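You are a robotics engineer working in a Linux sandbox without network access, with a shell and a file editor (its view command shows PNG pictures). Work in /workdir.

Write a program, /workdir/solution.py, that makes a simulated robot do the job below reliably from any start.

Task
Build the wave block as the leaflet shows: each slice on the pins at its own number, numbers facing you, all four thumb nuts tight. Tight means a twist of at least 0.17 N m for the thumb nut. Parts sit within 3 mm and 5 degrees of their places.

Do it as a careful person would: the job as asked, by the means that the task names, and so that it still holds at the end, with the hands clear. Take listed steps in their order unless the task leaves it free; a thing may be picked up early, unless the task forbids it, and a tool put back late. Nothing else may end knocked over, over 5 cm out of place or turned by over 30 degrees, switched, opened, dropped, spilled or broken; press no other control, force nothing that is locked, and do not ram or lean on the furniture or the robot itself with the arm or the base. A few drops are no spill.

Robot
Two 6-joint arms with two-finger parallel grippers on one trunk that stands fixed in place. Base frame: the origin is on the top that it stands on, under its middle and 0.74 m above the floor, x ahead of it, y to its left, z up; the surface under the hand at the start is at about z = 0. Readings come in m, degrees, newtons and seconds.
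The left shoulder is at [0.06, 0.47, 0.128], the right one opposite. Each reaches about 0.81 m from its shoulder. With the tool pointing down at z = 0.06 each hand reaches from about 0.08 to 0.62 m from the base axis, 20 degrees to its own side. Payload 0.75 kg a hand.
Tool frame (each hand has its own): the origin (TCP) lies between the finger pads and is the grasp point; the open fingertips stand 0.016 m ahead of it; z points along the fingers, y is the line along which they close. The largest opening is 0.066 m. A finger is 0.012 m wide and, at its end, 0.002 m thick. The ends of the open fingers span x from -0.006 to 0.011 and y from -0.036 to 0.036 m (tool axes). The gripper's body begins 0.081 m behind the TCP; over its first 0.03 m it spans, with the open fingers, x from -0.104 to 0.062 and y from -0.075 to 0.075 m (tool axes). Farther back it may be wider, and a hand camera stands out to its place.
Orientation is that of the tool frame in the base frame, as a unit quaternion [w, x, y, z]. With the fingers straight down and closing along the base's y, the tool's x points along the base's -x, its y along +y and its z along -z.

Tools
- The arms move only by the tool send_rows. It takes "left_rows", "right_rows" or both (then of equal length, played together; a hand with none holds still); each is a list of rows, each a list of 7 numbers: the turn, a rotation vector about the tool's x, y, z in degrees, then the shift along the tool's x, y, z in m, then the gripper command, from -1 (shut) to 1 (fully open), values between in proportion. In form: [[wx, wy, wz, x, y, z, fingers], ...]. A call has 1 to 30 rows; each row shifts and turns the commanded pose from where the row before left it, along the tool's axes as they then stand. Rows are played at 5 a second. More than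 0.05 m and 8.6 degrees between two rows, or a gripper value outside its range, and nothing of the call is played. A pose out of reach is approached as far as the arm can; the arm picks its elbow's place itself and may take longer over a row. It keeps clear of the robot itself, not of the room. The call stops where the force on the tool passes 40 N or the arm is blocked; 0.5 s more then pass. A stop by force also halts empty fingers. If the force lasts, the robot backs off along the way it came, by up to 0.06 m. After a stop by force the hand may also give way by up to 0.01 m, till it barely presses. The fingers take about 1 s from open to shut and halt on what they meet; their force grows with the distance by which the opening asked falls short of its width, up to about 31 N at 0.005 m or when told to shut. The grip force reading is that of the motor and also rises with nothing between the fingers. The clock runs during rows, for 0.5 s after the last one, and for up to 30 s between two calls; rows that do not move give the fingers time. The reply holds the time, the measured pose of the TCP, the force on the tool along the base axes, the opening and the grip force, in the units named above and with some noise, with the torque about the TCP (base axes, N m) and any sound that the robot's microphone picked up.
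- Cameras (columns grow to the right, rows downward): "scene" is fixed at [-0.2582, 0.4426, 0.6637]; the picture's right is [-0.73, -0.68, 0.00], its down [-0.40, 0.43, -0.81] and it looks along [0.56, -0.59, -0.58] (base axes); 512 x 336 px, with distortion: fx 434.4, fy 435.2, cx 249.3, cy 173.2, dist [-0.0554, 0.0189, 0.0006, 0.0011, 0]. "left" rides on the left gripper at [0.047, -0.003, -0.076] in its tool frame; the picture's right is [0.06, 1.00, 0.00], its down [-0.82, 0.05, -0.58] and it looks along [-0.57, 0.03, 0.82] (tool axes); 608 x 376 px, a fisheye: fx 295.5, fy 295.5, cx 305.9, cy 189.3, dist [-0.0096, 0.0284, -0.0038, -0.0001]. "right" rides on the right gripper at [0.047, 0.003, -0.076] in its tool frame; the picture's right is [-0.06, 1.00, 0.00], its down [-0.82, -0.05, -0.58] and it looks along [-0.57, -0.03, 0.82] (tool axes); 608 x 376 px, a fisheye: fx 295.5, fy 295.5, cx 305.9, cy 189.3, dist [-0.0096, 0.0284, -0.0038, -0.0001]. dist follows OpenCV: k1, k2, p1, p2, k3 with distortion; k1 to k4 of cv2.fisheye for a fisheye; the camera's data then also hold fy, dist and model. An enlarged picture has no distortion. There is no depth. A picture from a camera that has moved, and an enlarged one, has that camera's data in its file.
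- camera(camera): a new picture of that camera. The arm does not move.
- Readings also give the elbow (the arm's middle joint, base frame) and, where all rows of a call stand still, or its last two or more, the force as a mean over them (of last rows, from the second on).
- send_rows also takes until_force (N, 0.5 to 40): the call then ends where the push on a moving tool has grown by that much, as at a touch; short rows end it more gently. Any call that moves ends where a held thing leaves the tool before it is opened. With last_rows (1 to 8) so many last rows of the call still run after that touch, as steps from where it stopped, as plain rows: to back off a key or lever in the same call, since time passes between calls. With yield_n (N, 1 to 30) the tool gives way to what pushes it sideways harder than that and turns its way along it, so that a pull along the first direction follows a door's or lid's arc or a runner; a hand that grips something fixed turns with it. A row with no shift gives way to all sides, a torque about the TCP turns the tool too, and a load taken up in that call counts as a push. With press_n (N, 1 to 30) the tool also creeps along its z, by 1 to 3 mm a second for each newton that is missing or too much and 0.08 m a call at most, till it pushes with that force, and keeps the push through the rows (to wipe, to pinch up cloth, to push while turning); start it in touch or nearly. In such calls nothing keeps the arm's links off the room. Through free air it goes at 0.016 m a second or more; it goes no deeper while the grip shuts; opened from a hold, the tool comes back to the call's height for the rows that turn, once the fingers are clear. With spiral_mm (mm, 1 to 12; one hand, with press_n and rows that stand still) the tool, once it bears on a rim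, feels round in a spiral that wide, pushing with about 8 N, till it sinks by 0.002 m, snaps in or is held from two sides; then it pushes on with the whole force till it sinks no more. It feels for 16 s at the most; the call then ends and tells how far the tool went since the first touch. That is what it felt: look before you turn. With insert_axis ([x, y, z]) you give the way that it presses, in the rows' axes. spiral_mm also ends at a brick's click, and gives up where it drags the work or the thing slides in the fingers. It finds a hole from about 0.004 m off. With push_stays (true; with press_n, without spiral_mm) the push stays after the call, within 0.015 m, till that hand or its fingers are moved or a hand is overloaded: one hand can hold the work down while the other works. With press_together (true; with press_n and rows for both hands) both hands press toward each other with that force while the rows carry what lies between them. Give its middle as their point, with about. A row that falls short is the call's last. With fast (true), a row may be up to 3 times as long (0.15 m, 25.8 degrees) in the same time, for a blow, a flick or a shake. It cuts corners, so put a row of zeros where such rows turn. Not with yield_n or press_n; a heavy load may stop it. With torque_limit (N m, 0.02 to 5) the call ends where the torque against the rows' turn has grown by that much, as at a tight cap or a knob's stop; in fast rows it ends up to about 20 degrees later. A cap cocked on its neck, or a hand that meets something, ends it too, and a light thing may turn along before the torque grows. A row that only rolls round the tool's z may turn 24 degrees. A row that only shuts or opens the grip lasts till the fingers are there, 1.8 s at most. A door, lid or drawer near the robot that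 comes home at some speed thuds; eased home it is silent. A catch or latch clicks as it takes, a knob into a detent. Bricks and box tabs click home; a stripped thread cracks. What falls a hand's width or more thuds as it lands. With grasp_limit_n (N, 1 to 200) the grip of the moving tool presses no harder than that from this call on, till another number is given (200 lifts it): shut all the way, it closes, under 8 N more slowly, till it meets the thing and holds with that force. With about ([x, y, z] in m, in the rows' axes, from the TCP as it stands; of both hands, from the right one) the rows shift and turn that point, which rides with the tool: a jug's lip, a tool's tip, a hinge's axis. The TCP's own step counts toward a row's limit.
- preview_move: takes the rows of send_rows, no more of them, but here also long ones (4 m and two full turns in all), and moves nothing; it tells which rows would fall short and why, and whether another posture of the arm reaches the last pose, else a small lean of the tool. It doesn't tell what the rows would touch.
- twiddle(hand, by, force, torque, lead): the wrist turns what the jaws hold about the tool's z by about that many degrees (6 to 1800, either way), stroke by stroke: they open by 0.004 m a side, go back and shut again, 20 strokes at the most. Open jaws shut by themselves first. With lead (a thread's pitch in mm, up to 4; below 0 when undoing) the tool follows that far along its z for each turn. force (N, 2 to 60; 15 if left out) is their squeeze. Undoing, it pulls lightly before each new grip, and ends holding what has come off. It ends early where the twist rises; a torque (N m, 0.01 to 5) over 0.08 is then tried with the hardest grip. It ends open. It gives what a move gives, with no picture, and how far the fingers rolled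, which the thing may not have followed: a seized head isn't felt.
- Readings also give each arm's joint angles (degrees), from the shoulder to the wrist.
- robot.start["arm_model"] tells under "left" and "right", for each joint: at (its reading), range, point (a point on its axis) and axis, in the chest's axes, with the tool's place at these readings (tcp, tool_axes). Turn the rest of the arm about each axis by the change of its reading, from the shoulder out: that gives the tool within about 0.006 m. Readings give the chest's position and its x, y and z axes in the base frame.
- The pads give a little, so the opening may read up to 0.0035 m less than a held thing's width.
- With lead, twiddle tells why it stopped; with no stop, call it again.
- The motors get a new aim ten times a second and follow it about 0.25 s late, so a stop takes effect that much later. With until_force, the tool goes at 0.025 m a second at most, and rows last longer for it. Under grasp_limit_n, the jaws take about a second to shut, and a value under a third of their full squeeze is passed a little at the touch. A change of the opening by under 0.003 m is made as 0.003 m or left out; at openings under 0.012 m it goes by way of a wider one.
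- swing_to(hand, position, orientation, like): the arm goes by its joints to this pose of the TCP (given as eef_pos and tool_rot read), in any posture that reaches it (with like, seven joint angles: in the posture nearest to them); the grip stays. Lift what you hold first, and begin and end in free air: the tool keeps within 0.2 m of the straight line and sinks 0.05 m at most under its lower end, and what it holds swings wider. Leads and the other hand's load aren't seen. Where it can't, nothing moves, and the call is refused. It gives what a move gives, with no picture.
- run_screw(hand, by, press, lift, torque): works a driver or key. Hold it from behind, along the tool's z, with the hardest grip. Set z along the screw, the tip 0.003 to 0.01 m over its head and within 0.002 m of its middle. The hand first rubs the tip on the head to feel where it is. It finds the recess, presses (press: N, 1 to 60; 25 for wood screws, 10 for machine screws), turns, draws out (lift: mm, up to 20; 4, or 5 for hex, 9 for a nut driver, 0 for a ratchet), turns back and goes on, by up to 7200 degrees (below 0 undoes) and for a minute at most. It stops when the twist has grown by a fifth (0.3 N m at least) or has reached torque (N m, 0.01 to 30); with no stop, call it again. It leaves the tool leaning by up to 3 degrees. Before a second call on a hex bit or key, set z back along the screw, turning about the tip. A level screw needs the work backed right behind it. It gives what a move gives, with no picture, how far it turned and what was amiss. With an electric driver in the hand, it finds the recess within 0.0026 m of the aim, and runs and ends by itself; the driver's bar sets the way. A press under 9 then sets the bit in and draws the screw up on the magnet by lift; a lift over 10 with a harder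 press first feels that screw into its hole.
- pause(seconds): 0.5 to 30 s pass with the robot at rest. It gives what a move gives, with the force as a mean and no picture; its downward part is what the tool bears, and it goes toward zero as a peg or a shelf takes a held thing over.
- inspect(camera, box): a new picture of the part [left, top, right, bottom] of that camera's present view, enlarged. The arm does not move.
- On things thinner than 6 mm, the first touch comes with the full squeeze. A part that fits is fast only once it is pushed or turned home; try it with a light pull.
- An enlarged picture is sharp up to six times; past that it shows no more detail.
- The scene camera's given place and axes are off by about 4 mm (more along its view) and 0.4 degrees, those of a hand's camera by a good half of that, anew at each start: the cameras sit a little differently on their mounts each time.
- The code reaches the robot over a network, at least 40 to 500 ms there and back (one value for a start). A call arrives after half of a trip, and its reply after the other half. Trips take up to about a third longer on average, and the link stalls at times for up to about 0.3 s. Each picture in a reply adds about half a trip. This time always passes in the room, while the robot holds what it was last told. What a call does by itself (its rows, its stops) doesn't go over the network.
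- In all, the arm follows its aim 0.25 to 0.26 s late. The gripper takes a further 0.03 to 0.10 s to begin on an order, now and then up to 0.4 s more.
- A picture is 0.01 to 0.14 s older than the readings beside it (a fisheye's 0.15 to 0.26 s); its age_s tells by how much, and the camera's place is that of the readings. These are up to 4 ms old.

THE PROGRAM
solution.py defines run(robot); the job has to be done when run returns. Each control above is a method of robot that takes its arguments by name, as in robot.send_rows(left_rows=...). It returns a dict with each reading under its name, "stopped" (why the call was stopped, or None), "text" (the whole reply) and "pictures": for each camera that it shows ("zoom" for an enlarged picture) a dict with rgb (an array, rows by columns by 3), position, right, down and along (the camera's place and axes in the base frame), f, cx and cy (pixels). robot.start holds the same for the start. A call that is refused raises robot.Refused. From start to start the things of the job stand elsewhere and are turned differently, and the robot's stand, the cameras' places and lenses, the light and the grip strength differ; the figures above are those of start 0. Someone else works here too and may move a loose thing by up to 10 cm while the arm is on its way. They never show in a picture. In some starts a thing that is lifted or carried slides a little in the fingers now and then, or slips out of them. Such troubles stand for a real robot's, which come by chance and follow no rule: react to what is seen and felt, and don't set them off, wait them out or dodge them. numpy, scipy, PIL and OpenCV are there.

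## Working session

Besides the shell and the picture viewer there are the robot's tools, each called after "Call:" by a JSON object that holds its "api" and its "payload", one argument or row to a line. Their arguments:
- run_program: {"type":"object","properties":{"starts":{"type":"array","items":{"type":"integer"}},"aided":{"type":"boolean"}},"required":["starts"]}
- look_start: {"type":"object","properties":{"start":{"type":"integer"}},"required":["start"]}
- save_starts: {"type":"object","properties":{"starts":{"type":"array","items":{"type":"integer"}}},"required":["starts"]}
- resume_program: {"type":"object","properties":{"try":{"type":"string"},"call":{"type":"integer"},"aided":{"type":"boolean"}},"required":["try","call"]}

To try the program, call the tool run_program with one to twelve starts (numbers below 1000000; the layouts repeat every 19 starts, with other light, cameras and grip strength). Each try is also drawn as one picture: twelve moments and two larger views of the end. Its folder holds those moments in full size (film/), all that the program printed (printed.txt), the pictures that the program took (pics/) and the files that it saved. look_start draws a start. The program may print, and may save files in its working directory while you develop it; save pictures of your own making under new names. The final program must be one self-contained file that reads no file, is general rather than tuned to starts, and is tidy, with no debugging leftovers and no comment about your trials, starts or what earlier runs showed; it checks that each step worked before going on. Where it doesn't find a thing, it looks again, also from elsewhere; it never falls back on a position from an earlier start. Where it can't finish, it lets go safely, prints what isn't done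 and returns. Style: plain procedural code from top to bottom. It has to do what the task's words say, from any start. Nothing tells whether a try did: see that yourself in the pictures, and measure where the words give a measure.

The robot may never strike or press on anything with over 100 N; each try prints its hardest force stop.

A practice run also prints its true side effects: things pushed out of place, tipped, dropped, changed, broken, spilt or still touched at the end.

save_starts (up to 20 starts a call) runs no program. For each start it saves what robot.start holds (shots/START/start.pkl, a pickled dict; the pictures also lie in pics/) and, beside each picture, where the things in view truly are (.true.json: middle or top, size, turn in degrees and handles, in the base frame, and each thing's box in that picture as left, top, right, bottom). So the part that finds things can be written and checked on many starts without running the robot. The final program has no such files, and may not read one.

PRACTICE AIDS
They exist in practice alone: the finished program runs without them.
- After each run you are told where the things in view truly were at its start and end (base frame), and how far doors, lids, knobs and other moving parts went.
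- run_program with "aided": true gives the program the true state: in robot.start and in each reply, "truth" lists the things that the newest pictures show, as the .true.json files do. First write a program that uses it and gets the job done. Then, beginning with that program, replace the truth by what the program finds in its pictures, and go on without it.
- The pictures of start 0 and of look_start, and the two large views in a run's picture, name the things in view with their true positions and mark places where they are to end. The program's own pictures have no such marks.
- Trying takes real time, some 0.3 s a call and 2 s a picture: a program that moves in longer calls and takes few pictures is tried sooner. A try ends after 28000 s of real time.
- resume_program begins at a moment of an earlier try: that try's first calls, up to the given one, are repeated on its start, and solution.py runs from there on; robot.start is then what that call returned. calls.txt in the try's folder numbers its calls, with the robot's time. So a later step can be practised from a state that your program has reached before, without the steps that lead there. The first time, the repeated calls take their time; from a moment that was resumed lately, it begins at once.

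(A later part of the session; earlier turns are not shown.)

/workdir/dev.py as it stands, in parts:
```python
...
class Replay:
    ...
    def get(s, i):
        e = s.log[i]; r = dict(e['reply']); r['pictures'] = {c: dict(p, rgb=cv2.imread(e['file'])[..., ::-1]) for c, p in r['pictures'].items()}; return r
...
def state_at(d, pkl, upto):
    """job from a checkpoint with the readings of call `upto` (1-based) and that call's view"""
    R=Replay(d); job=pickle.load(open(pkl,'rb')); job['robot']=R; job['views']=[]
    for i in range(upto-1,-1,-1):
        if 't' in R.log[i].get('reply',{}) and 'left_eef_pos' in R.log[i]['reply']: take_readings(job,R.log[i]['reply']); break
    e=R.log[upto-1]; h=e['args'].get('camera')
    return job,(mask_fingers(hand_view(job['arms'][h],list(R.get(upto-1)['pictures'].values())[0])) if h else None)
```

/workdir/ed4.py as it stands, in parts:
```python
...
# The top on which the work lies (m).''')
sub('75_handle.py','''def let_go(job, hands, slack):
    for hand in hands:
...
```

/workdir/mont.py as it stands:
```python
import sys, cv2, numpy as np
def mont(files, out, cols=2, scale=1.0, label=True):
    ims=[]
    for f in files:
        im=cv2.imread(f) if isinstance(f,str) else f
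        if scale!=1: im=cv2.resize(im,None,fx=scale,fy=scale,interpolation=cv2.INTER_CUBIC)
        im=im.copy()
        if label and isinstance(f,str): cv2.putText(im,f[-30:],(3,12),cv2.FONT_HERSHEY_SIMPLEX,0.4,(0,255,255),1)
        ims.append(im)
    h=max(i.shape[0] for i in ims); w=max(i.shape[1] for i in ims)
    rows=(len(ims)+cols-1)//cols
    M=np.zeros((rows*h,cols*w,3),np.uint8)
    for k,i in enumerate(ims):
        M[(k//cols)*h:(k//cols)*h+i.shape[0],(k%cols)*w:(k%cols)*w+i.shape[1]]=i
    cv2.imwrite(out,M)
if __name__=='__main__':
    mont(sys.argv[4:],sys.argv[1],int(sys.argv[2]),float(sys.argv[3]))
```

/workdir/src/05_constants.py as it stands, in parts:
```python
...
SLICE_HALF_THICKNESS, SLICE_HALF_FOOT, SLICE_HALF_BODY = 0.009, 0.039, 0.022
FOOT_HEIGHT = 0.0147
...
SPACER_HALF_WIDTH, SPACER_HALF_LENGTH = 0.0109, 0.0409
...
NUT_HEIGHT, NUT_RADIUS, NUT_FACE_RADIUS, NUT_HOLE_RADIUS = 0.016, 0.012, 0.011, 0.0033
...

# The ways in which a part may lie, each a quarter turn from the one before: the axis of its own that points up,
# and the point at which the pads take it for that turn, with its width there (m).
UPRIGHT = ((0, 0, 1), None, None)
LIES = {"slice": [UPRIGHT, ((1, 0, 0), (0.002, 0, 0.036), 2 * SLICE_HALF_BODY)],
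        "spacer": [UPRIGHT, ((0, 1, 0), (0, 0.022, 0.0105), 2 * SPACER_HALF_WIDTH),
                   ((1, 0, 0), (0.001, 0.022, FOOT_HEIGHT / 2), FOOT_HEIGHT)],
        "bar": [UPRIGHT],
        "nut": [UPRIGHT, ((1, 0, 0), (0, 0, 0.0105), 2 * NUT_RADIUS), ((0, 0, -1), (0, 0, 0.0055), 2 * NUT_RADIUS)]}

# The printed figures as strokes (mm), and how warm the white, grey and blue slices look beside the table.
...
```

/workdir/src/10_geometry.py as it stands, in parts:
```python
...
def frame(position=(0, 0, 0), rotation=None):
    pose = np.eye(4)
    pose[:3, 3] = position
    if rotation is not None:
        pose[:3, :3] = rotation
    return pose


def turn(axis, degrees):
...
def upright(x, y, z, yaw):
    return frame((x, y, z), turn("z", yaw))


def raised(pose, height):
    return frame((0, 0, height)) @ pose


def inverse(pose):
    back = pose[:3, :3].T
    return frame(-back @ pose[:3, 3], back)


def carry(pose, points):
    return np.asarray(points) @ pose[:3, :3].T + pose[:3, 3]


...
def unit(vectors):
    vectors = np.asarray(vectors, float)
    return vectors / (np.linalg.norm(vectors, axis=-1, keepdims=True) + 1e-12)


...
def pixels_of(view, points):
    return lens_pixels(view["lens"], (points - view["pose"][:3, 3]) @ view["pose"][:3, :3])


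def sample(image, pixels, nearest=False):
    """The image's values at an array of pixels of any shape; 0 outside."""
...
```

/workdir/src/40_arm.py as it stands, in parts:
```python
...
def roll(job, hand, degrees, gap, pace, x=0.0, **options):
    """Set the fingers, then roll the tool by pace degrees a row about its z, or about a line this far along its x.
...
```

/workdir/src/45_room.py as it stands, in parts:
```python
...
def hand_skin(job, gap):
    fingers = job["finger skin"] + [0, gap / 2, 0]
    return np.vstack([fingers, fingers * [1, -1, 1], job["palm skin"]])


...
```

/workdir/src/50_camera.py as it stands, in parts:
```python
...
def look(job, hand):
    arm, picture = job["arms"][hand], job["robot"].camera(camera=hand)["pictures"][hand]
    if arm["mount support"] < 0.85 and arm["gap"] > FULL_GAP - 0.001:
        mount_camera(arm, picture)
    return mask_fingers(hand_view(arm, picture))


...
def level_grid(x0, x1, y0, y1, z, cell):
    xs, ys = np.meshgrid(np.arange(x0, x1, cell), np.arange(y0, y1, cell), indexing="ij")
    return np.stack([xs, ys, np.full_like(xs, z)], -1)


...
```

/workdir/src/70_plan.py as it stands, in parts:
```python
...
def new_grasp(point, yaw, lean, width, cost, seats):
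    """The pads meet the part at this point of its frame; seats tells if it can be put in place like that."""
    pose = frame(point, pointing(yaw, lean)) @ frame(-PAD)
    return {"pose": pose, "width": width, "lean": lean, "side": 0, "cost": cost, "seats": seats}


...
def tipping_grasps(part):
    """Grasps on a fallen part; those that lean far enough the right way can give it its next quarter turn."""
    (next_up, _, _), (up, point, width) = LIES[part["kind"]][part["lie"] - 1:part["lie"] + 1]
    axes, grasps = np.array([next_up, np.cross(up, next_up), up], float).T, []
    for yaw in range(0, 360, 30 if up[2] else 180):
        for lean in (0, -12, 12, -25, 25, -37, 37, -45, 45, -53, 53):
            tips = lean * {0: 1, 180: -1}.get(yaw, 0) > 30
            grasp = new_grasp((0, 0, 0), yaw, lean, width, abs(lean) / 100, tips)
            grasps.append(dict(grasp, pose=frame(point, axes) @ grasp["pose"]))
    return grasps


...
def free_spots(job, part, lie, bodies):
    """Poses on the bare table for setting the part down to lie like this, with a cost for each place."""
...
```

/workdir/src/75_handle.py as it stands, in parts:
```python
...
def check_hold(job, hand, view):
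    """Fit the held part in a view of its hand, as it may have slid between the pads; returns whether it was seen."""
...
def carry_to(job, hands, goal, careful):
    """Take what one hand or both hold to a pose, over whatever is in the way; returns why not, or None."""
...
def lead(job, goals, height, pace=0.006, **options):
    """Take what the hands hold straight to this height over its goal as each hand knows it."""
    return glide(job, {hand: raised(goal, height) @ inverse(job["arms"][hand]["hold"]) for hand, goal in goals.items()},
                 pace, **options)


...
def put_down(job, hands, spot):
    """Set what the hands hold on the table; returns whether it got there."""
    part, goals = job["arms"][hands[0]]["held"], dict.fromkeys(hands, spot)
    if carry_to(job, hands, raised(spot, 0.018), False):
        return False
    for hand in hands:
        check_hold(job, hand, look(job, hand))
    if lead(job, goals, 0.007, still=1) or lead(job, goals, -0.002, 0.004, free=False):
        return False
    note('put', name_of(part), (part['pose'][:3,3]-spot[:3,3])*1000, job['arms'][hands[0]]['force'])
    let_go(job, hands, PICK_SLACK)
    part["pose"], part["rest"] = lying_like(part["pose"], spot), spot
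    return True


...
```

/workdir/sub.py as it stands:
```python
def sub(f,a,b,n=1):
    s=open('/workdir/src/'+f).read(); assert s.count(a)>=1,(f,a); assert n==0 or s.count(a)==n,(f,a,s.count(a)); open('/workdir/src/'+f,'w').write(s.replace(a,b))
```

```bash
cd /workdir; awk -F'[][]' '$2>=864' runs/030_start199/notes.txt | grep -v "settle\|twist\|stroke \|back \|refit\|checkpoint\|^ \[\|off \|plate\|enter\|hold" | cut -c1-150 | head -30; python3 - <<'E'
exec(open('dev.py').read())
R=Replay('runs/030_start199'); ims=[]
cams=[i+1 for i,e in enumerate(R.log) if e['call']=='camera' and e['args']['camera']!='scene' and 536<=i+1<=660]
print(cams)
import glob
for c in (539,545,588,591,600,603,612,614,627,636):
    c=min(cams,key=lambda k:abs(k-c))
    job,v=state_at('runs/030_start199',glob.glob('runs/030_start199/job_failed_533.pkl')[0],c)
    g=level_grid(0.08,0.24,-0.05,0.11,0.012,0.0005)
    im=sample(v['image'],pixels_of(v,g))[::-1,::-1,::-1].clip(0,255).astype(np.uint8).copy(); cv2.putText(im,str(c),(5,20),0,0.7,(0,0,255),2); ims.append(im)
cv2.imwrite('v/m.png',np.vstack([np.hstack(ims[:5]),np.hstack(ims[5:])]))
E
```

```text
[868]   pulled 3.09 [ 1.86  1.54 -0.47] [1.95 0.85 7.44] [ -0.8   3.6 -18.7] 0.02
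[904] stopped: stopped in row 4 (left hand): the torque grew by the amount asked; the commanded pose is now the measured one
[921]   seated a nut [-0.05 -0.24  0.63  0.31 -0.33 -0.05] 0.71 79
[921] missing {'nut': 1} [[ 0.67 -0.58]
[931] search_again [ 0.67 -0.58] False 4 []
[931] search_again [ 0.67 -0.58] True 4 []
[940] search_again [0.62 0.45] False 4 []
[940] search_again [0.62 0.45] True 4 []
[949] search_again [0.67 0.42] False 4 []
[949] search_again [0.67 0.42] True 4 []
[958] search_again [ 0.28 -0.1 ] False 4 [('a nut', 0, [0.168, 0.039], 0.81)]
[958] plan a nut [0.17 0.04] cost 1.14 seat [ 0.25 -0.29] [('right', 0, 0, 24)]
[970] gripped a nut right 21.40 24.00 [ 0.3   0.39  0.04 -0.01  0.16 -0.59]
[979]   pulled 1.23 [-2.18  1.91 -3.29] [-0.26  0.05  4.48] [  2.    3.9 -17.1] 0.02
[1078] stopped: stopped in row 4 (right hand): the torque grew by the amount asked; the commanded pose is now the measured one
[1094]   seated a nut [ 0.15 -0.09 -0.18  0.12 -0.11  0.06] 0.80 79
[1132]   seated a nut [0.06 0.07 1.3  0.08 0.66 0.15] 0.75 80
[1155]   seated a nut [ 0.09 -0.37  0.16  0.47 -0.49  0.15] 0.70 80
[1171]   seated a nut [-0.15  0.31  0.69  1.07  0.03  0.06] 0.68 80
[1196]   seated a nut [-0.02 -0.17  0.05 -0.04  0.23  0.16] 0.79 79
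[538, 540, 542, 545, 548, 550, 552, 554, 556, 558, 560, 562, 564, 566, 568, 570, 572, 574, 576, 579, 581, 583, 585, 588, 591, 593, 595, 597, 600, 603, 605, 607, 609, 612, 614, 617, 619, 621, 624, 627, 629, 631, 633, 636, 639, 643, 651]
```

View /workdir/v/m.png

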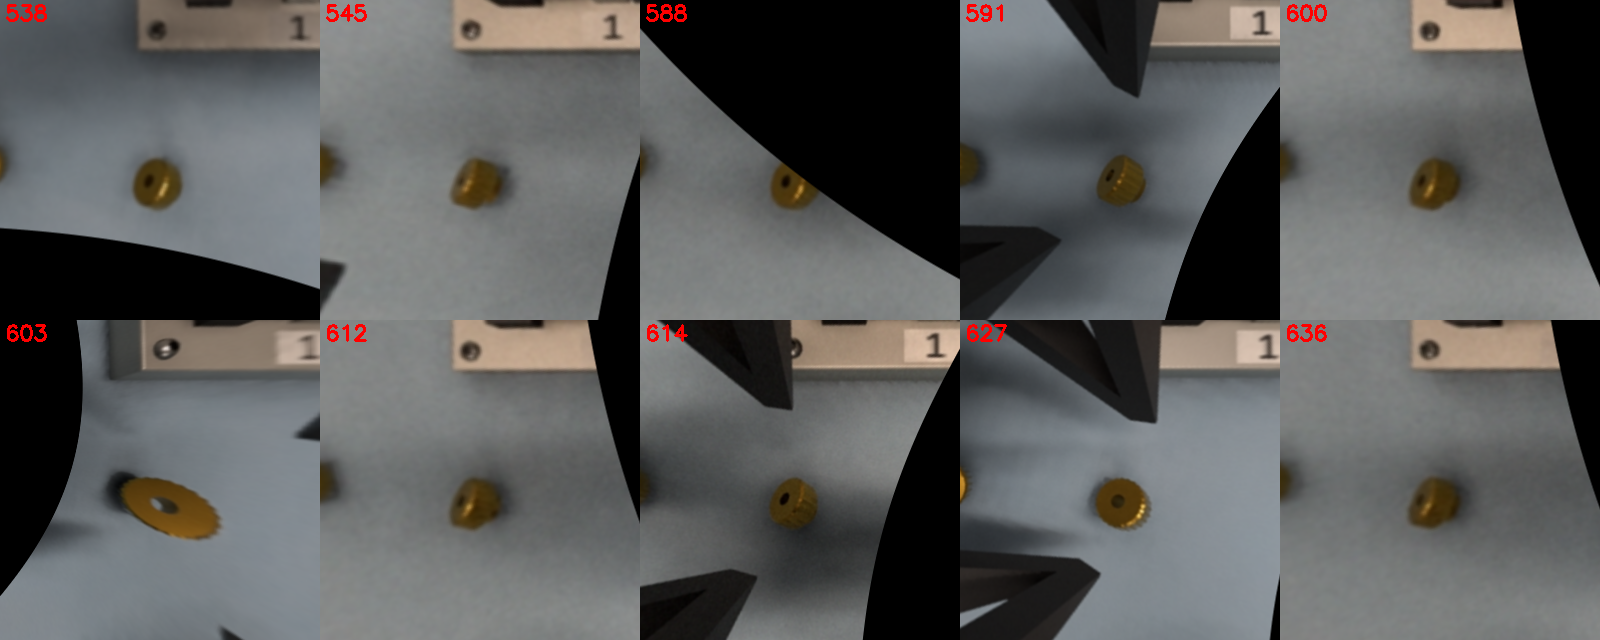

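```bash
cd /workdir; cp -r src src_old7; cat src/60_find.py; grep -n "LIES\|\"lie\"\]" src/*.py | grep -v "^src/60"; grep -n -A12 "^def rest_of\|^def lying_like\|^def at_rest\|^def levelled\|^def level_spread" src/[123]*.py
```

```text
# ---------------------------------------------------------------- finding the parts

def tones_of(colours):
    """Red against blue, green against both, and brightness, all as logarithms."""
    red, green, blue = np.moveaxis(np.log(colours + 4), -1, 0)
    return np.stack([red - blue, green - (red + blue) / 2, green], -1)


def learn_table_tone(job, hand):
    """The commonest colour that this hand's camera has seen around the plate is the table's."""
    grid = level_grid(0.08, 0.5, -0.5, 0.3, 0, 0.004)
    grid = grid[~np.all(np.abs(carry(inverse(job["plate"]), grid)[..., :2]) < (0.2, 0.08), axis=-1)]
    tones = []
    for view in job["views"]:
        if view["hand"] == hand:
            pixels = pixels_of(view, grid)
            tones.append(tones_of(sample(view["image"], pixels)[sample(view["clear"], pixels, True) > 0]))
    tones = np.vstack(tones)
    tone = np.median(tones, axis=0)
    for width in (0.15, 0.08, 0.05):
        tone = np.median(tones[np.abs(tones[:, 0] - tone[0]) < width], axis=0)
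    job["arms"][hand]["table tone"] = tone.astype(np.float32)


def colour_maps(job, view):
    """For each pixel, how surely it shows the bare table, something red and something of brass."""
    if "colours" not in view:
        warmth, green, light = np.moveaxis(tones_of(view["image"]) - job["arms"][view["hand"]]["table tone"], -1, 0)
        smooth = cv2.GaussianBlur(warmth, (0, 0), 1.0)
        table = np.clip(np.minimum((0.06 - smooth) / 0.03, (smooth + 0.12) / 0.05), 0, 1)
        table *= np.clip((light + 0.65) / 0.2, 0, 1) * (np.abs(green) < 0.1)
        table = cv2.morphologyEx(table, cv2.MORPH_OPEN, np.ones((3, 3), np.uint8))
        warm = np.clip((warmth - 0.6) / 0.3, 0, 1)
        maps = np.dstack([table, warm * (green < -0.1), warm * (green > 0.05), np.ones_like(table)])
        view["colours"] = np.round(maps * view["clear"][..., None] * 255).astype(np.uint8)
    return view["colours"]


def gather(job, views, grid):
    """For each point: how surely it is free, how red and how brassy it looks, and how often it was seen."""
    free, sums = np.zeros(grid.shape[:-1], np.float32), np.zeros(grid.shape[:-1] + (4,), np.float32)
    for view in views:
        seen = sample(colour_maps(job, view), pixels_of(view, grid)) / np.float32(255)
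        free = np.maximum(free, seen[..., 0])
        sums += seen
    shares = sums[..., :3] / np.maximum(sums[..., 3:], 1)
    return 0.7 * free + 0.3 * np.minimum(2 * shares[..., 0], 1), shares[..., 1], shares[..., 2], sums[..., 3]


def block_pattern(half_x, half_y, yaw, rim_weight=0.8):
    """Weights that average a block's footprint and take off the average of a rim around it."""
    reach = int((math.hypot(half_x, half_y) + 0.012) / MAP_CELL)
    cells = (np.indices((2 * reach + 1,) * 2).transpose(1, 2, 0) - reach) * MAP_CELL
    local = np.abs(cells @ turn("z", yaw)[:2, :2])
    beyond = np.maximum(local[..., 0] - half_x, local[..., 1] - half_y)
    inside, rim = np.clip(0.3 - beyond / MAP_CELL, 0, 1), (beyond > 0.002) & (beyond < 0.009)
    return (inside / inside.sum() - rim_weight * rim / rim.sum()).astype(np.float32)


def likely_places(grid, layers, yaws, least, most=30):
    """The best places of a stack of blocks; a layer is (map, weight, half_x, half_y, shift along y)."""
    scores = []
    for yaw in yaws:
        score = 0
        for occupied, weight, half_x, half_y, shift in layers:
            match = cv2.filter2D(occupied, -1, block_pattern(half_x, half_y, yaw), borderType=cv2.BORDER_REPLICATE)
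            cells = np.round(turn("z", yaw)[:2, 1] * -shift / MAP_CELL).astype(int)
            score = score + weight * np.roll(match, cells, (0, 1))
        scores.append(score)
    best, which = np.max(scores, axis=0), np.argmax(scores, axis=0)
    peaks = np.argwhere((best >= cv2.dilate(best, np.ones((7, 7), np.uint8))) & (best > least))
    places = [(best[x, y], upright(*grid[x, y, :2], 0, yaws[which[x, y]])) for x, y in peaks]
    return sorted(places, key=lambda place: -place[0])[:most]


def best_views(views, shape, pose, blockers, count):
    """The views that show most of a thing at this pose, and largest."""
    points = carry(pose, shape["points"][::4])
    rated = []
    for view in views:
        eye = view["pose"][:3, 3]
        seen = sample(view["clear"], pixels_of(view, points), True) > 0
        if seen.mean() > 0.3:
            share = np.mean(seen & ~hidden(points, eye, blockers))
            sight = eye - pose[:3, 3]
            rated.append((share ** 2 * view["lens"]["f"] * sight[2] / (sight @ sight), share, view))
    return [view for _, share, view in sorted(rated, key=lambda rate: -rate[0])[:count] if share > 0.3]


def slid_to_ends(job, views, part, pose, blockers):
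    """A bar's long edges fit anywhere along it, so its pose is slid to where the views show the red to end."""
    if part["kind"] != "bar":
        return pose
    ys, shifts = np.arange(-0.32, 0.32, 0.002), np.arange(-0.15, 0.151, 0.002)
    line, wrong, reds = carry(pose, ys[:, None] * [0, 1, 0] + [0, 0, FOOT_HEIGHT / 2]), 200 * np.abs(shifts), 0
    for view in views:
        eye, pixels = view["pose"][:3, 3], pixels_of(view, line)
        sights = np.abs((line - eye) @ pose[:3, :3])
        seen = (sample(view["clear"], pixels, True) > 0) & ~hidden(line, eye, blockers)
        red = sample(colour_maps(job, view)[..., 1], pixels) > 127
        covered = np.abs(ys - shifts[:, None]) < BAR_HALF_LENGTH + BAR_HALF_WIDTH * sights[:, 1] / sights[:, ::2].max(1)
        wrong = wrong + (covered != red) @ (seen * (0.5 + 0.5 * red) / np.sum(sights ** 2, axis=1))
        reds += np.sum(seen & red)
    return pose @ frame((0, shifts[wrong.argmin()] * (reds > 15), 0))


def fit_in_views(job, views, part, guess, blockers, sigma):
    """One pose for all good views, then each view's own; returns the pose, its support and the own fits."""
    shape = part["shape"]
    views = best_views(views, shape, guess, blockers, 4)
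    if not views:
        return guess, 0.0, []
    guess = slid_to_ends(job, views, part, guess, blockers)
    pose = fit_pose(views, shape, guess, sigma, blockers, (6, 4, 3, 2))["pose"]
    fits = [(view, fit_pose([view], shape, pose, spread(1.2, 0.5), blockers, (2.5, 1.5))) for view in views]
    supports = sorted(fit["support"] * min(1.0, fit["count"] / 25) for _, fit in fits)
    return pose, float(np.mean(supports[-2:])), [(view, fit["pose"]) for view, fit in fits]


def number_pattern(number):
    """The print on a slice's top, in cells of 1 mm over x and y, without the outermost millimetre."""
    canvas = np.zeros((176, 72), np.float32)
    text = str(number)
    size = 1.0 if len(text) == 1 else 0.76
    for index, figure in enumerate(text):
        middle = (9 + 7.4 * (index - (len(text) - 1) / 2), 9)
        strokes = [np.int32(np.round((np.array(stroke) * size + middle) * 4 - 0.5)) for stroke in FIGURES[figure]]
        cv2.polylines(canvas, strokes, False, 1.0, round(8 * size))
    pattern = cv2.GaussianBlur(cv2.resize(canvas, (18, 44), interpolation=cv2.INTER_AREA), (0, 0), 0.6).T[1:-1, 1:-1]
    return pattern if number % 3 == 2 else -pattern


def number_scores(job, view, pose, blockers):
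    """How well the top of a slice at this pose matches each number, as it stands and turned round."""
    scores = np.zeros((12, 2))
    grid = level_grid(-0.0075, 0.008, -0.0205, 0.021, 0, 0.001)
    for number in range(1, 13):
        grid[..., 2] = np.interp(grid[..., 0] / SLICE_HALF_THICKNESS, (-1, 1), WAVE[number - 1:number + 1])
        pattern = number_pattern(number)
        for flip in (0, 1):
            points = carry(pose @ upright(0, 0, 0, 180 * flip), grid)
            pixels = pixels_of(view, points)
            seen = sample(view["clear"], pixels, True) > 0
            if seen[:, :18].mean() < 0.7 or hidden(points[8, 4:14:3], view["pose"][:3, 3], blockers).any():
                continue
            tones = tones_of(sample(view["image"], pixels)[seen]) - job["arms"][view["hand"]]["table tone"]
            match = np.corrcoef(tones[:, 2] + 1e-6 * pattern[seen], pattern[seen])[0, 1]
            scores[number - 1, flip] = match - 2 * max(abs(np.median(tones[:, 0]) - SLICE_WARMTH[number % 3]) - 0.06, 0)
    return scores


def new_part(job, kind, pose, number=None, lie=0):
    """A thing at a pose; lie counts the quarter turns that it needs to be upright."""
    return {"kind": kind, "number": number, "shape": job["shapes"][number or kind], "pose": pose, "lie": lie,
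            "rest": pose, "place": None, "doubtful": False, "misread": False}


def laid_part(job, kind, lie, spot):
    """A part as it would lie on a spot of the table."""
    return new_part(job, kind, spot @ rest_of(job["shapes"][kind], LIES[kind][lie][0]), lie=lie)


def at_rest(part):
    return lying_like(part["pose"], part["rest"])


def forget(job, part):
    job["parts"] = [other for other in job["parts"] if other is not part]


def overlap(first, second, depth):
    """Whether two parts would run into each other by more than this depth."""
    for one, other in ((first, second), (second, first)):
        corners = np.vstack([solid["corners"] for solid in one["shape"]["solids"]])
        inner = corners.mean(0) + np.linspace(0, 0.9, 10)[:, None, None] * (corners - corners.mean(0))
        points = carry(inverse(other["pose"]) @ one["pose"], inner.reshape(-1, 3))
        for solid in other["shape"]["solids"]:
            if np.any((points @ solid["planes"][:, :3].T + solid["planes"][:, 3]).max(1) < -depth):
                return True
    return False


def candidates_in(job, views, area, fallen):
    """What may lie in an area (x0, x1, y0, y1), the likeliest first: kind, spot and ways to lie there (lie, yaw)."""
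    grid = level_grid(*area, 0, MAP_CELL).astype(np.float32)
    free, red, brass, seen = gather(job, views, grid + np.float32([0, 0, 0.009]))
    low, high = (1 - free) * (seen > 0.5), 1 - gather(job, views, grid + np.float32([0, 0, 0.04]))[0]
    yaws = np.arange(0, 180, 7.5)
    standing = [(low, 0.5, SLICE_HALF_THICKNESS, SLICE_HALF_FOOT, 0),
                (high, 0.5, SLICE_HALF_THICKNESS, SLICE_HALF_BODY, 0)]
    flat = [(low, 0.5, SLICE_HALF_FOOT, FOOT_HEIGHT / 2, -0.021), (low, 0.7, SLICE_HALF_BODY, 0.02, 0.007)]
    spacer = [(low * (1 - red), 1.0, SPACER_HALF_WIDTH, SPACER_HALF_LENGTH, 0),
              (high, -0.4, SLICE_HALF_THICKNESS, SLICE_HALF_BODY, 0)]
    stacks = [("slice", standing, yaws, [(0, 0)]),
              ("spacer", spacer, yaws, [(0, 0), (2, 90)]),
              ("bar", [(red, 1.0, BAR_HALF_WIDTH, BAR_HALF_LENGTH, 0)], np.arange(0, 180, 2.0), [(0, 0)]),
              ("nut", [(brass, 1.0, 0.85 * NUT_RADIUS, 0.85 * NUT_RADIUS, 0)], [0.0],
               [(0, 0), (2, 0)] + [(1, yaw) for yaw in range(0, 360, 20)])]
    stacks += [("slice", flat, np.arange(0, 360, 7.5), [(1, 0)])] if fallen else []
    found = [(score, kind, spot, ways if fallen else ways[:1]) for kind, layers, turns, ways in stacks
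             for score, spot in likely_places(grid, layers, turns, 0.3, 2 * KIT[kind] + 8)]
    return [candidate[1:] for candidate in sorted(found, key=lambda candidate: -candidate[0])]


def examine(job, views, part, others):
    """The part as fitted near its pose, with its number and the support that the views give it."""
    blockers, sigma = bodies_of(others), level_spread(part["pose"], 5, 5)
    part["pose"], support, fits = fit_in_views(job, views, part, part["pose"], blockers, sigma)
    if part["kind"] == "slice" and not part["lie"] and support > 0.4:
        scores = np.sort([number_scores(job, view, pose, blockers) for view, pose in fits], axis=0)
        scores = 0.8 * scores[-1] + 0.2 * scores[-2:].mean(0)
        index, flip = np.unravel_index(np.argmax(scores), scores.shape)
        part.update(number=int(index) + 1, shape=job["shapes"][index + 1])
        part["pose"] = part["pose"] @ upright(0, 0, 0, 180 * flip)
        support = min(support, scores.max())
    return dict(part, support=0.0 if part["lie"] and len(fits) < 2 else support)


def lacking(parts, kind):
    return KIT[kind] - sum(part["kind"] == kind for part in parts)


def search(job, views, area, known, fallen):
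    """The parts that these views show in an area, besides the known ones; with fallen, also such as aren't upright."""
    found, candidates = [], candidates_in(job, views, area, fallen)
    jogs = [(x, y, yaw) for x in (0, 0.005, -0.005) for y in (0, 0.007, -0.007) for yaw in (0, 10, -10)]
    jogs = [upright(x, y, 0, yaw) for x, y, yaw in sorted(jogs, key=np.count_nonzero)]
    for tries, least, most in ((jogs[:1], 0.72, np.inf), (jogs[:7], 0.6, np.inf), (jogs[7:], 0.6, 3)):
        for kind, spot, ways in candidates:
            others = known + found + job["fixtures"]
            if kind == "nut" and distances(spot[:3, 3], bodies_of(job["fixtures"][:1])) < 0.002:
                spot = raised(spot, PLATE_HEIGHT)
            guesses = [laid_part(job, kind, lie, spot @ jog @ upright(0, 0, 0, yaw))
                       for jog in (tries if lacking(others, kind) else ()) for lie, yaw in ways]
            if not guesses or not most or any(overlap(guesses[0], other, 0.005) for other in others):
                continue
            most -= 1
            part = max((examine(job, views, guess, others) for guess in guesses), key=lambda part: part["support"])
            taken = part["number"] and any(other["number"] == part["number"] for other in others)
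            if part["support"] > least and not taken and not any(overlap(part, other, 0.002) for other in others):
                found.append(part)
    return found


def find_leaflet(job, views):
    """The leaflet behind the plate as a fixture, or None."""
    grid = level_grid(0.3, 0.8, -0.6, 0.3, 0.002, MAP_CELL).astype(np.float32)
    occupied = cv2.morphologyEx(1 - gather(job, views, grid)[0], cv2.MORPH_CLOSE, np.ones((3, 3), np.uint8))
    layers = [(occupied, 0.5, LEAFLET_HALF_WIDTH, depth, depth) for depth in (0.02, 0.05)]
    shape, best = job["shapes"]["leaflet"], (0.35, None)
    for _, guess in likely_places(grid, layers, np.arange(-120, -59, 2.0), 0.3, 1):
        fit = fit_pose(views, shape, guess, spread((8, 8, 0.5), (1, 0.2, 2)), (), (8, 6, 4, 3))
        note('  leaflet', guess[:2,3], fit['pose'][:2,3], yaw_of(fit['pose']), fit['support'])
        if fit["support"] > best[0]:
            best = fit["support"], new_part(job, "leaflet", upright(*fit["pose"][:2, 3], 0, yaw_of(fit["pose"])))
    return best[1]


def masked(job, views, bodies):
    """The views with these bodies struck out of them."""
    views = [dict(view, colours=colour_maps(job, view).copy(), clear=view["clear"].copy()) for view in views]
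    for view in views:
        for solids, pose in bodies:
            paint(view, solids[:4], pose, view["clear"], 0, 3)
        view["colours"][view["clear"] == 0] = 0
    return views


def map_clutter(job, views):
    """Heights of whatever else stands on the table, as far as the views tell them."""
    grid = level_grid(*WORK_AREA, 0, CLUTTER_CELL).astype(np.float32)
    views = masked(job, views, bodies_of(resting(job)) + job["room"][1:])
    free, _, _, seen = gather(job, views, grid + np.float32([0, 0, 0.012]))
    standing = cv2.morphologyEx(np.uint8((free < 0.3) & (seen > 0.5)), cv2.MORPH_OPEN, np.ones((3, 3), np.uint8)) > 0
    job["standing"] = standing * np.float32(0.025)
    for height in np.arange(0.025, 0.16, 0.015):
        standing &= gather(job, views, grid + np.float32([0, 0, height]))[0] < 0.5
        job["standing"][standing] = height + 0.015
    # What no view sees past, at any height, all the way to the map's side, is the floor beside the table.
    _, patches = cv2.connectedComponents(np.uint8(job["standing"] > 0))
    for patch in set(patches[:, [0, -1]].ravel()) - {0}:
        if standing[patches == patch].mean() > 0.8:
            job["standing"][(patches == patch) & (grid[..., 0] < 0.62)] = 0
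    clear_clutter(job, [])


def clear_clutter(job, views):
    """Strike from the clutter what is a known thing after all, and where these views show the bare table."""
    grid = level_grid(*WORK_AREA, 0.008, CLUTTER_CELL).astype(np.float32)
    cells = np.nonzero(job["standing"])
    if len(cells[0]):
        known = distances(grid[cells], bodies_of(resting(job)) + job["room"], 0.03) < 0.022
        job["standing"][cells] *= ~known & (gather(job, views, grid[cells])[0] < 0.5)
    job["standing"] *= cv2.morphologyEx(np.uint8(job["standing"] > 0), cv2.MORPH_OPEN, np.ones((3, 3), np.uint8))
    job["clutter"] = cv2.dilate(job["standing"], cv2.getStructuringElement(cv2.MORPH_ELLIPSE, (5, 5)))
src/05_constants.py:26:LIES = {"slice": [UPRIGHT, ((1, 0, 0), (0.002, 0, 0.036), 2 * SLICE_HALF_BODY)],
src/70_plan.py:29:    (next_up, _, _), (up, point, width) = LIES[part["kind"]][part["lie"] - 1:part["lie"] + 1]
src/70_plan.py:41:    if part["lie"]:
src/70_plan.py:107:    yaws = range(0, 360, 30) if part["lie"] else turns[part["kind"]]
src/70_plan.py:108:    rest = rest_of(part["shape"], LIES[part["kind"]][lie][0])
src/70_plan.py:198:    if part["kind"] == "nut" and not part["lie"]:
src/70_plan.py:210:    seats, plans, way = {}, [(np.inf, {})], "tip" if part["lie"] else "seat"
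src/70_plan.py:211:    if part["lie"]:
src/70_plan.py:212:        goals = [spot for _, spot in free_spots(job, part, part["lie"] - 1, bodies)[:48]]
src/70_plan.py:247:    for spot_cost, spot in free_spots(job, part, part["lie"], bodies)[:500]:
src/70_plan.py:310:        return [part for part in parts if part["number"] == index + 1] or [part for part in parts if part["lie"]]
src/89_job.py:85:        part["lie"] -= 1
src/10_geometry.py:63:def levelled(pose):
src/10_geometry.py-64-    return upright(*pose[:2, 3], 0, yaw_of(pose))
src/10_geometry.py-65-
src/10_geometry.py-66-
src/10_geometry.py:67:def lying_like(pose, model):
src/10_geometry.py-68-    """The pose with the height and the tilt of another one."""
src/10_geometry.py-69-    return frame((*pose[:2, 3], model[2, 3]), turn("z", yaw_of(pose @ inverse(model))) @ model[:3, :3])
src/10_geometry.py-70-
src/10_geometry.py-71-
src/10_geometry.py:72:def level_spread(pose, shift_mm, turn_degrees):
src/10_geometry.py-73-    """The doubt about a thing that lies at this pose: it may be shifted and turned, but hardly raised or tilted."""
src/10_geometry.py-74-    up = np.abs(pose[2, :3])
src/10_geometry.py-75-    return spread(shift_mm + (0.9 - shift_mm) * up, 0.2 + (turn_degrees - 0.2) * up)
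src/10_geometry.py-76-
src/10_geometry.py-77-
src/10_geometry.py-78-def apart(first, second):
src/10_geometry.py-79-    """Distance (m) and angle (degrees) between two poses."""
src/10_geometry.py-80-    step = step_of(inverse(first) @ second)
src/10_geometry.py-81-    return np.linalg.norm(step[:3]), math.degrees(np.linalg.norm(step[3:]))
src/10_geometry.py-82-
src/10_geometry.py-83-
src/10_geometry.py-84-def unit(vectors):
--
src/20_shapes.py:140:def rest_of(shape, up):
src/20_shapes.py-141-    """The pose at which a shape lies on the table, around the origin, with this axis of its own pointing up."""
src/20_shapes.py-142-    ahead = np.roll(up, -1)
src/20_shapes.py-143-    rotation = np.array([np.cross(ahead, up), ahead, up], float)
src/20_shapes.py-144-    corners = np.vstack([solid["corners"] for solid in shape["solids"]]) @ rotation.T
src/20_shapes.py-145-    return frame(-corners.min(0) - np.ptp(corners, axis=0) * [0.5, 0.5, 0], rotation)
src/20_shapes.py-146-
src/20_shapes.py-147-
src/20_shapes.py-148-def finger_solids(gap):
src/20_shapes.py-149-    solids = []
src/20_shapes.py-150-    for side in (-1, 1):
src/20_shapes.py-151-        rings = [rectangle(x0, x1, side * (gap / 2 + y0), side * (gap / 2 + y1), z)
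src/20_shapes.py-152-                 for x0, x1, y0, y1, z in FINGER_SECTIONS]
```

```bash
cd /workdir; python3 - <<'E'
from sub import sub
sub('05_constants.py','''# The ways in which a part may lie, each a quarter turn from the one before: the axis of its own that points up,
# and the point at which the pads take it for that turn, with its width there (m).
UPRIGHT = ((0, 0, 1), None, None)
LIES = {"slice": [UPRIGHT, ((1, 0, 0), (0.002, 0, 0.036), 2 * SLICE_HALF_BODY)],
        "spacer": [UPRIGHT, ((0, 1, 0), (0, 0.022, 0.0105), 2 * SPACER_HALF_WIDTH),
                   ((1, 0, 0), (0.001, 0.022, FOOT_HEIGHT / 2), FOOT_HEIGHT)],
        "bar": [UPRIGHT],
        "nut": [UPRIGHT, ((1, 0, 0), (0, 0, 0.0105), 2 * NUT_RADIUS), ((0, 0, -1), (0, 0, 0.0055), 2 * NUT_RADIUS)]}
''','''# The ways in which a part may lie: the direction of its own that points up, the way that it is tipped into from there,
# and the point at which the pads take it for that, with its width there (m).
UPRIGHT = ((0, 0, 1), 0, None, None)
LIES = {"slice": [UPRIGHT, ((1, 0, 0), 0, (0.002, 0, 0.036), 2 * SLICE_HALF_BODY)],
        "spacer": [UPRIGHT, ((0, 1, 0), 0, (0, 0.022, 0.0105), 2 * SPACER_HALF_WIDTH),
                   ((1, 0, 0), 1, (0.001, 0.022, FOOT_HEIGHT / 2), FOOT_HEIGHT)],
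        "bar": [UPRIGHT],
        "nut": [UPRIGHT, ((1, 0, 0), 0, (0, 0, 0.0105), 2 * NUT_RADIUS),
                ((0, 0, -1), 1, (0, 0, 0.0055), 2 * NUT_RADIUS), ((0.8, 0, 0.6), 0, (0, 0, 0.0105), 2 * NUT_RADIUS)]}
''')
sub('20_shapes.py','''    """The pose at which a shape lies on the table, around the origin, with this axis of its own pointing up."""
    ahead = np.roll(up, -1)
    rotation = np.array([np.cross(ahead, up), ahead, up], float)
''','''    """The pose at which a shape lies on the table, around the origin, with this direction of its own pointing up."""
    across = unit(np.cross(np.roll(up, -1), up))
    rotation = np.array([across, np.cross(up, across), up], float)
''')
sub('60_find.py','''lie counts the quarter turns that it needs to be upright.''','''lie tells in which of its kind's ways it lies, 0 for upright.''')
sub('60_find.py','''[(0, 0), (2, 0)] + [(1, yaw) for yaw in range(0, 360, 20)])]''','''[(0, 0), (2, 0)] + [(lie, yaw) for lie in (1, 3) for yaw in range(0, 360, 20)])]''')
sub('60_find.py','''def at_rest(part):''','''def next_lie(part):
    return LIES[part["kind"]][part["lie"]][1]


def at_rest(part):''')
sub('70_plan.py','''    """Grasps on a fallen part; those that lean far enough the right way can give it its next quarter turn."""
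    (next_up, _, _), (up, point, width) = LIES[part["kind"]][part["lie"] - 1:part["lie"] + 1]
    axes, grasps = np.array([next_up, np.cross(up, next_up), up], float).T, []
    for yaw in range(0, 360, 30 if up[2] else 180):
        for lean in (0, -12, 12, -25, 25, -37, 37, -45, 45, -53, 53):
            tips = lean * {0: 1, 180: -1}.get(yaw, 0) > 30
            grasp = new_grasp((0, 0, 0), yaw, lean, width, abs(lean) / 100, tips)
            grasps.append(dict(grasp, pose=frame(point, axes) @ grasp["pose"]))
    return grasps
''','''    """Grasps on a fallen part; those that lean far enough the right way can tip it into its next lie."""
    up, _, point, width = LIES[part["kind"]][part["lie"]]
    next_up = LIES[part["kind"]][next_lie(part)][0]
    hinge, angle = unit(np.cross(up, next_up)), math.degrees(math.acos(np.dot(up, next_up)))
    sides = [(yaw, point, width) for yaw in range(0, 360, 30 if up[2] == -1 else 180)]
    if part["kind"] == "nut" and not up[2]:
        sides += [(yaw, (0.002, 0, NUT_HEIGHT / 2), NUT_HEIGHT) for yaw in (90, 270)]
    axes, grasps = np.array([np.cross(hinge, up), hinge, up]).T, []
    for yaw, point, width in sides:
        for lean in (0, -12, 12, -25, 25, -37, 37, -45, 45, -53, 53):
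            tips = yaw % 180 == 0 and abs(angle - (-lean if yaw else lean)) < 60
            grasp = new_grasp((0, 0, 0), yaw, lean, width, abs(lean) / 100, tips)
            grasps.append(dict(grasp, pose=frame(point, axes) @ grasp["pose"]))
    return grasps
''')
sub('70_plan.py','free_spots(job, part, part["lie"] - 1, bodies)','free_spots(job, part, next_lie(part), bodies)')
sub('89_job.py','''        part["lie"] -= 1
''','''        part["lie"] = next_lie(part)
''')
# set down
sub('75_handle.py','''    part, goals = job["arms"][hands[0]]["held"], dict.fromkeys(hands, spot)
    if carry_to(job, hands, raised(spot, 0.018), False):
        return False
    for hand in hands:
        check_hold(job, hand, look(job, hand))
    if lead(job, goals, 0.007, still=1) or lead(job, goals, -0.002, 0.004, free=False):
        return False
''','''    part, goals = job["arms"][hands[0]]["held"], {}
    if carry_to(job, hands, raised(spot, 0.018), False):
        return False
    for hand in hands:
        check_hold(job, hand, look(job, hand))
        tips = carry(spot @ inverse(job["arms"][hand]["hold"]), hand_skin(job, job["arms"][hand]["gap"]))[:, 2].min()
        goals[hand] = raised(spot, max(0.0, 0.004 - tips))
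    if lead(job, goals, 0.007, still=1) or lead(job, goals, -0.002, 0.004, free=False):
        return False
''')
E
cat mc.py; grep -n "def unit" -A3 src/10_geometry.py; grep -n "def nut_shape" -A14 src/20_shapes.py
```

```text
# Monte Carlo: move the next part by 5-10 cm and see whether the planner gets it home.  args: kind shard nshards samples
exec(open('dev.py').read())
import copy,os
def note(*a): pass
kind,shard,ns,samples=sys.argv[1],int(sys.argv[2]),int(sys.argv[3]),int(sys.argv[4])
runs={}
for d in sorted(glob.glob('runs/02[124]_*')):
    if glob.glob(d+'/job_nut2_*'): runs[int(d.split('start')[1])%19]=d
def before(kind,i):
    order=[(k,j) for k,c in KIT.items() for j in range(c)]; n=order.index((kind,i))
    return 'survey' if n==0 else '%s%d'%order[n-1]
def simulate(job,kind,i,log):
    for it in range(8):
        pl=plan_next(job,kind,i)
        if pl is None: return False
        p=pl['part']; log.append('%s:%s'%(p['kind'],pl['way']))
        p['pose']=pl['goal']
        if pl['way']=='seat': return True
    return False
if __name__=='__main__':
  n=bad=0
  for lay in sorted(runs)[shard::ns]:
    for i in range(KIT[kind]):
        base=pickle.load(open(glob.glob('%s/job_%s_*'%(runs[lay],before(kind,i)))[0],'rb')); base['room']=room_bodies(base['arms'])
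        for a in base['arms'].values(): a['failures']=[]; a['held']=None; a['pose']=home_of(a); a['joints']=joints_for(a,a['pose'])
        for p in loose_parts(base): p['pose']=at_rest(p)
        rng=np.random.default_rng(lay*100+i)
        for s in range(samples):
            job=copy.deepcopy(base); ps=parts_for(job,kind,i)
            if not ps: continue
            p=ps[0]
            for t in range(200):
                a=rng.uniform(0,2*np.pi); r=rng.uniform(0.05,0.1); pose=frame((r*np.cos(a),r*np.sin(a),0))@p['pose']
                pts=carry(pose,p['shape']['skin']); pts=pts[pts[:,2]<0.02]
                if distances(pts,bodies_of(resting(job),p),0.05).min()<0.010: continue
                if pts[:,0].min()<0.005 or pts[:,0].max()>0.70 or pts[:,1].min()<-0.6: continue
                if np.linalg.norm(pts[:,:2],axis=1).min()<0.065 or min(np.linalg.norm(pts[:,:2]-a_['shoulder'][:2],axis=1).min() for a_ in job['arms'].values())<0.1: continue
                if (sample(job['standing'],(pts[:,1::-1]-(WORK_AREA[2],WORK_AREA[0]))/CLUTTER_CELL,True)>0).any(): continue
                break
            else: continue
            p['pose']=pose; start=copy.deepcopy(job); log=[]; t0=time.time(); ok=simulate(job,kind,i,log); n+=1
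            if not ok:
                bad+=1; g=sorted((round(distances(pts,bodies_of([o]),0.2).min()*1000),o['kind']) for o in resting(start) if not np.array_equal(o['pose'],pose))[:2]
                os.makedirs('mc',exist_ok=True); f='mc/%s_%d_%d_%d.pkl'%(kind,lay,i,s); pickle.dump((start,kind,i),open(f,'wb'))
                print(f,pose[:2,3].round(3).tolist(),round(yaw_of(pose)),g,log,round(time.time()-t0,1),flush=True)
  print(kind,'bad',bad,'of',n)
84:def unit(vectors):
85-    vectors = np.asarray(vectors, float)
86-    return vectors / (np.linalg.norm(vectors, axis=-1, keepdims=True) + 1e-12)
87-
106:def nut_shape():
107-    shape = empty_shape()
108-    add_ring(shape, 0, 0, NUT_HEIGHT, NUT_HOLE_RADIUS, 20)
109-    add_ring(shape, 0, 0, NUT_HEIGHT, NUT_FACE_RADIUS, 32)
110-    add_ring(shape, 0, 0, 0, NUT_HOLE_RADIUS, 20)
111-    add_ring(shape, 0, 0, 0, NUT_COLLAR_RADIUS, 24)
112-    add_round(shape, 0, 0, [(NUT_RADIUS, NUT_COLLAR), (NUT_RADIUS, NUT_HEIGHT - 0.001)])
113-    collar = np.vstack([circle(0, 0, z, NUT_COLLAR_RADIUS, 12) for z in (0, NUT_HEIGHT - 0.001)])
114-    shape["solids"].append(solid_of(collar))
115-    return shape
116-
117-
118-def leaflet_shape():
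119-    """Origin under the middle of the leaning sheet's lower edge, with y pointing away from the reader."""
120-    shape = empty_shape()
```

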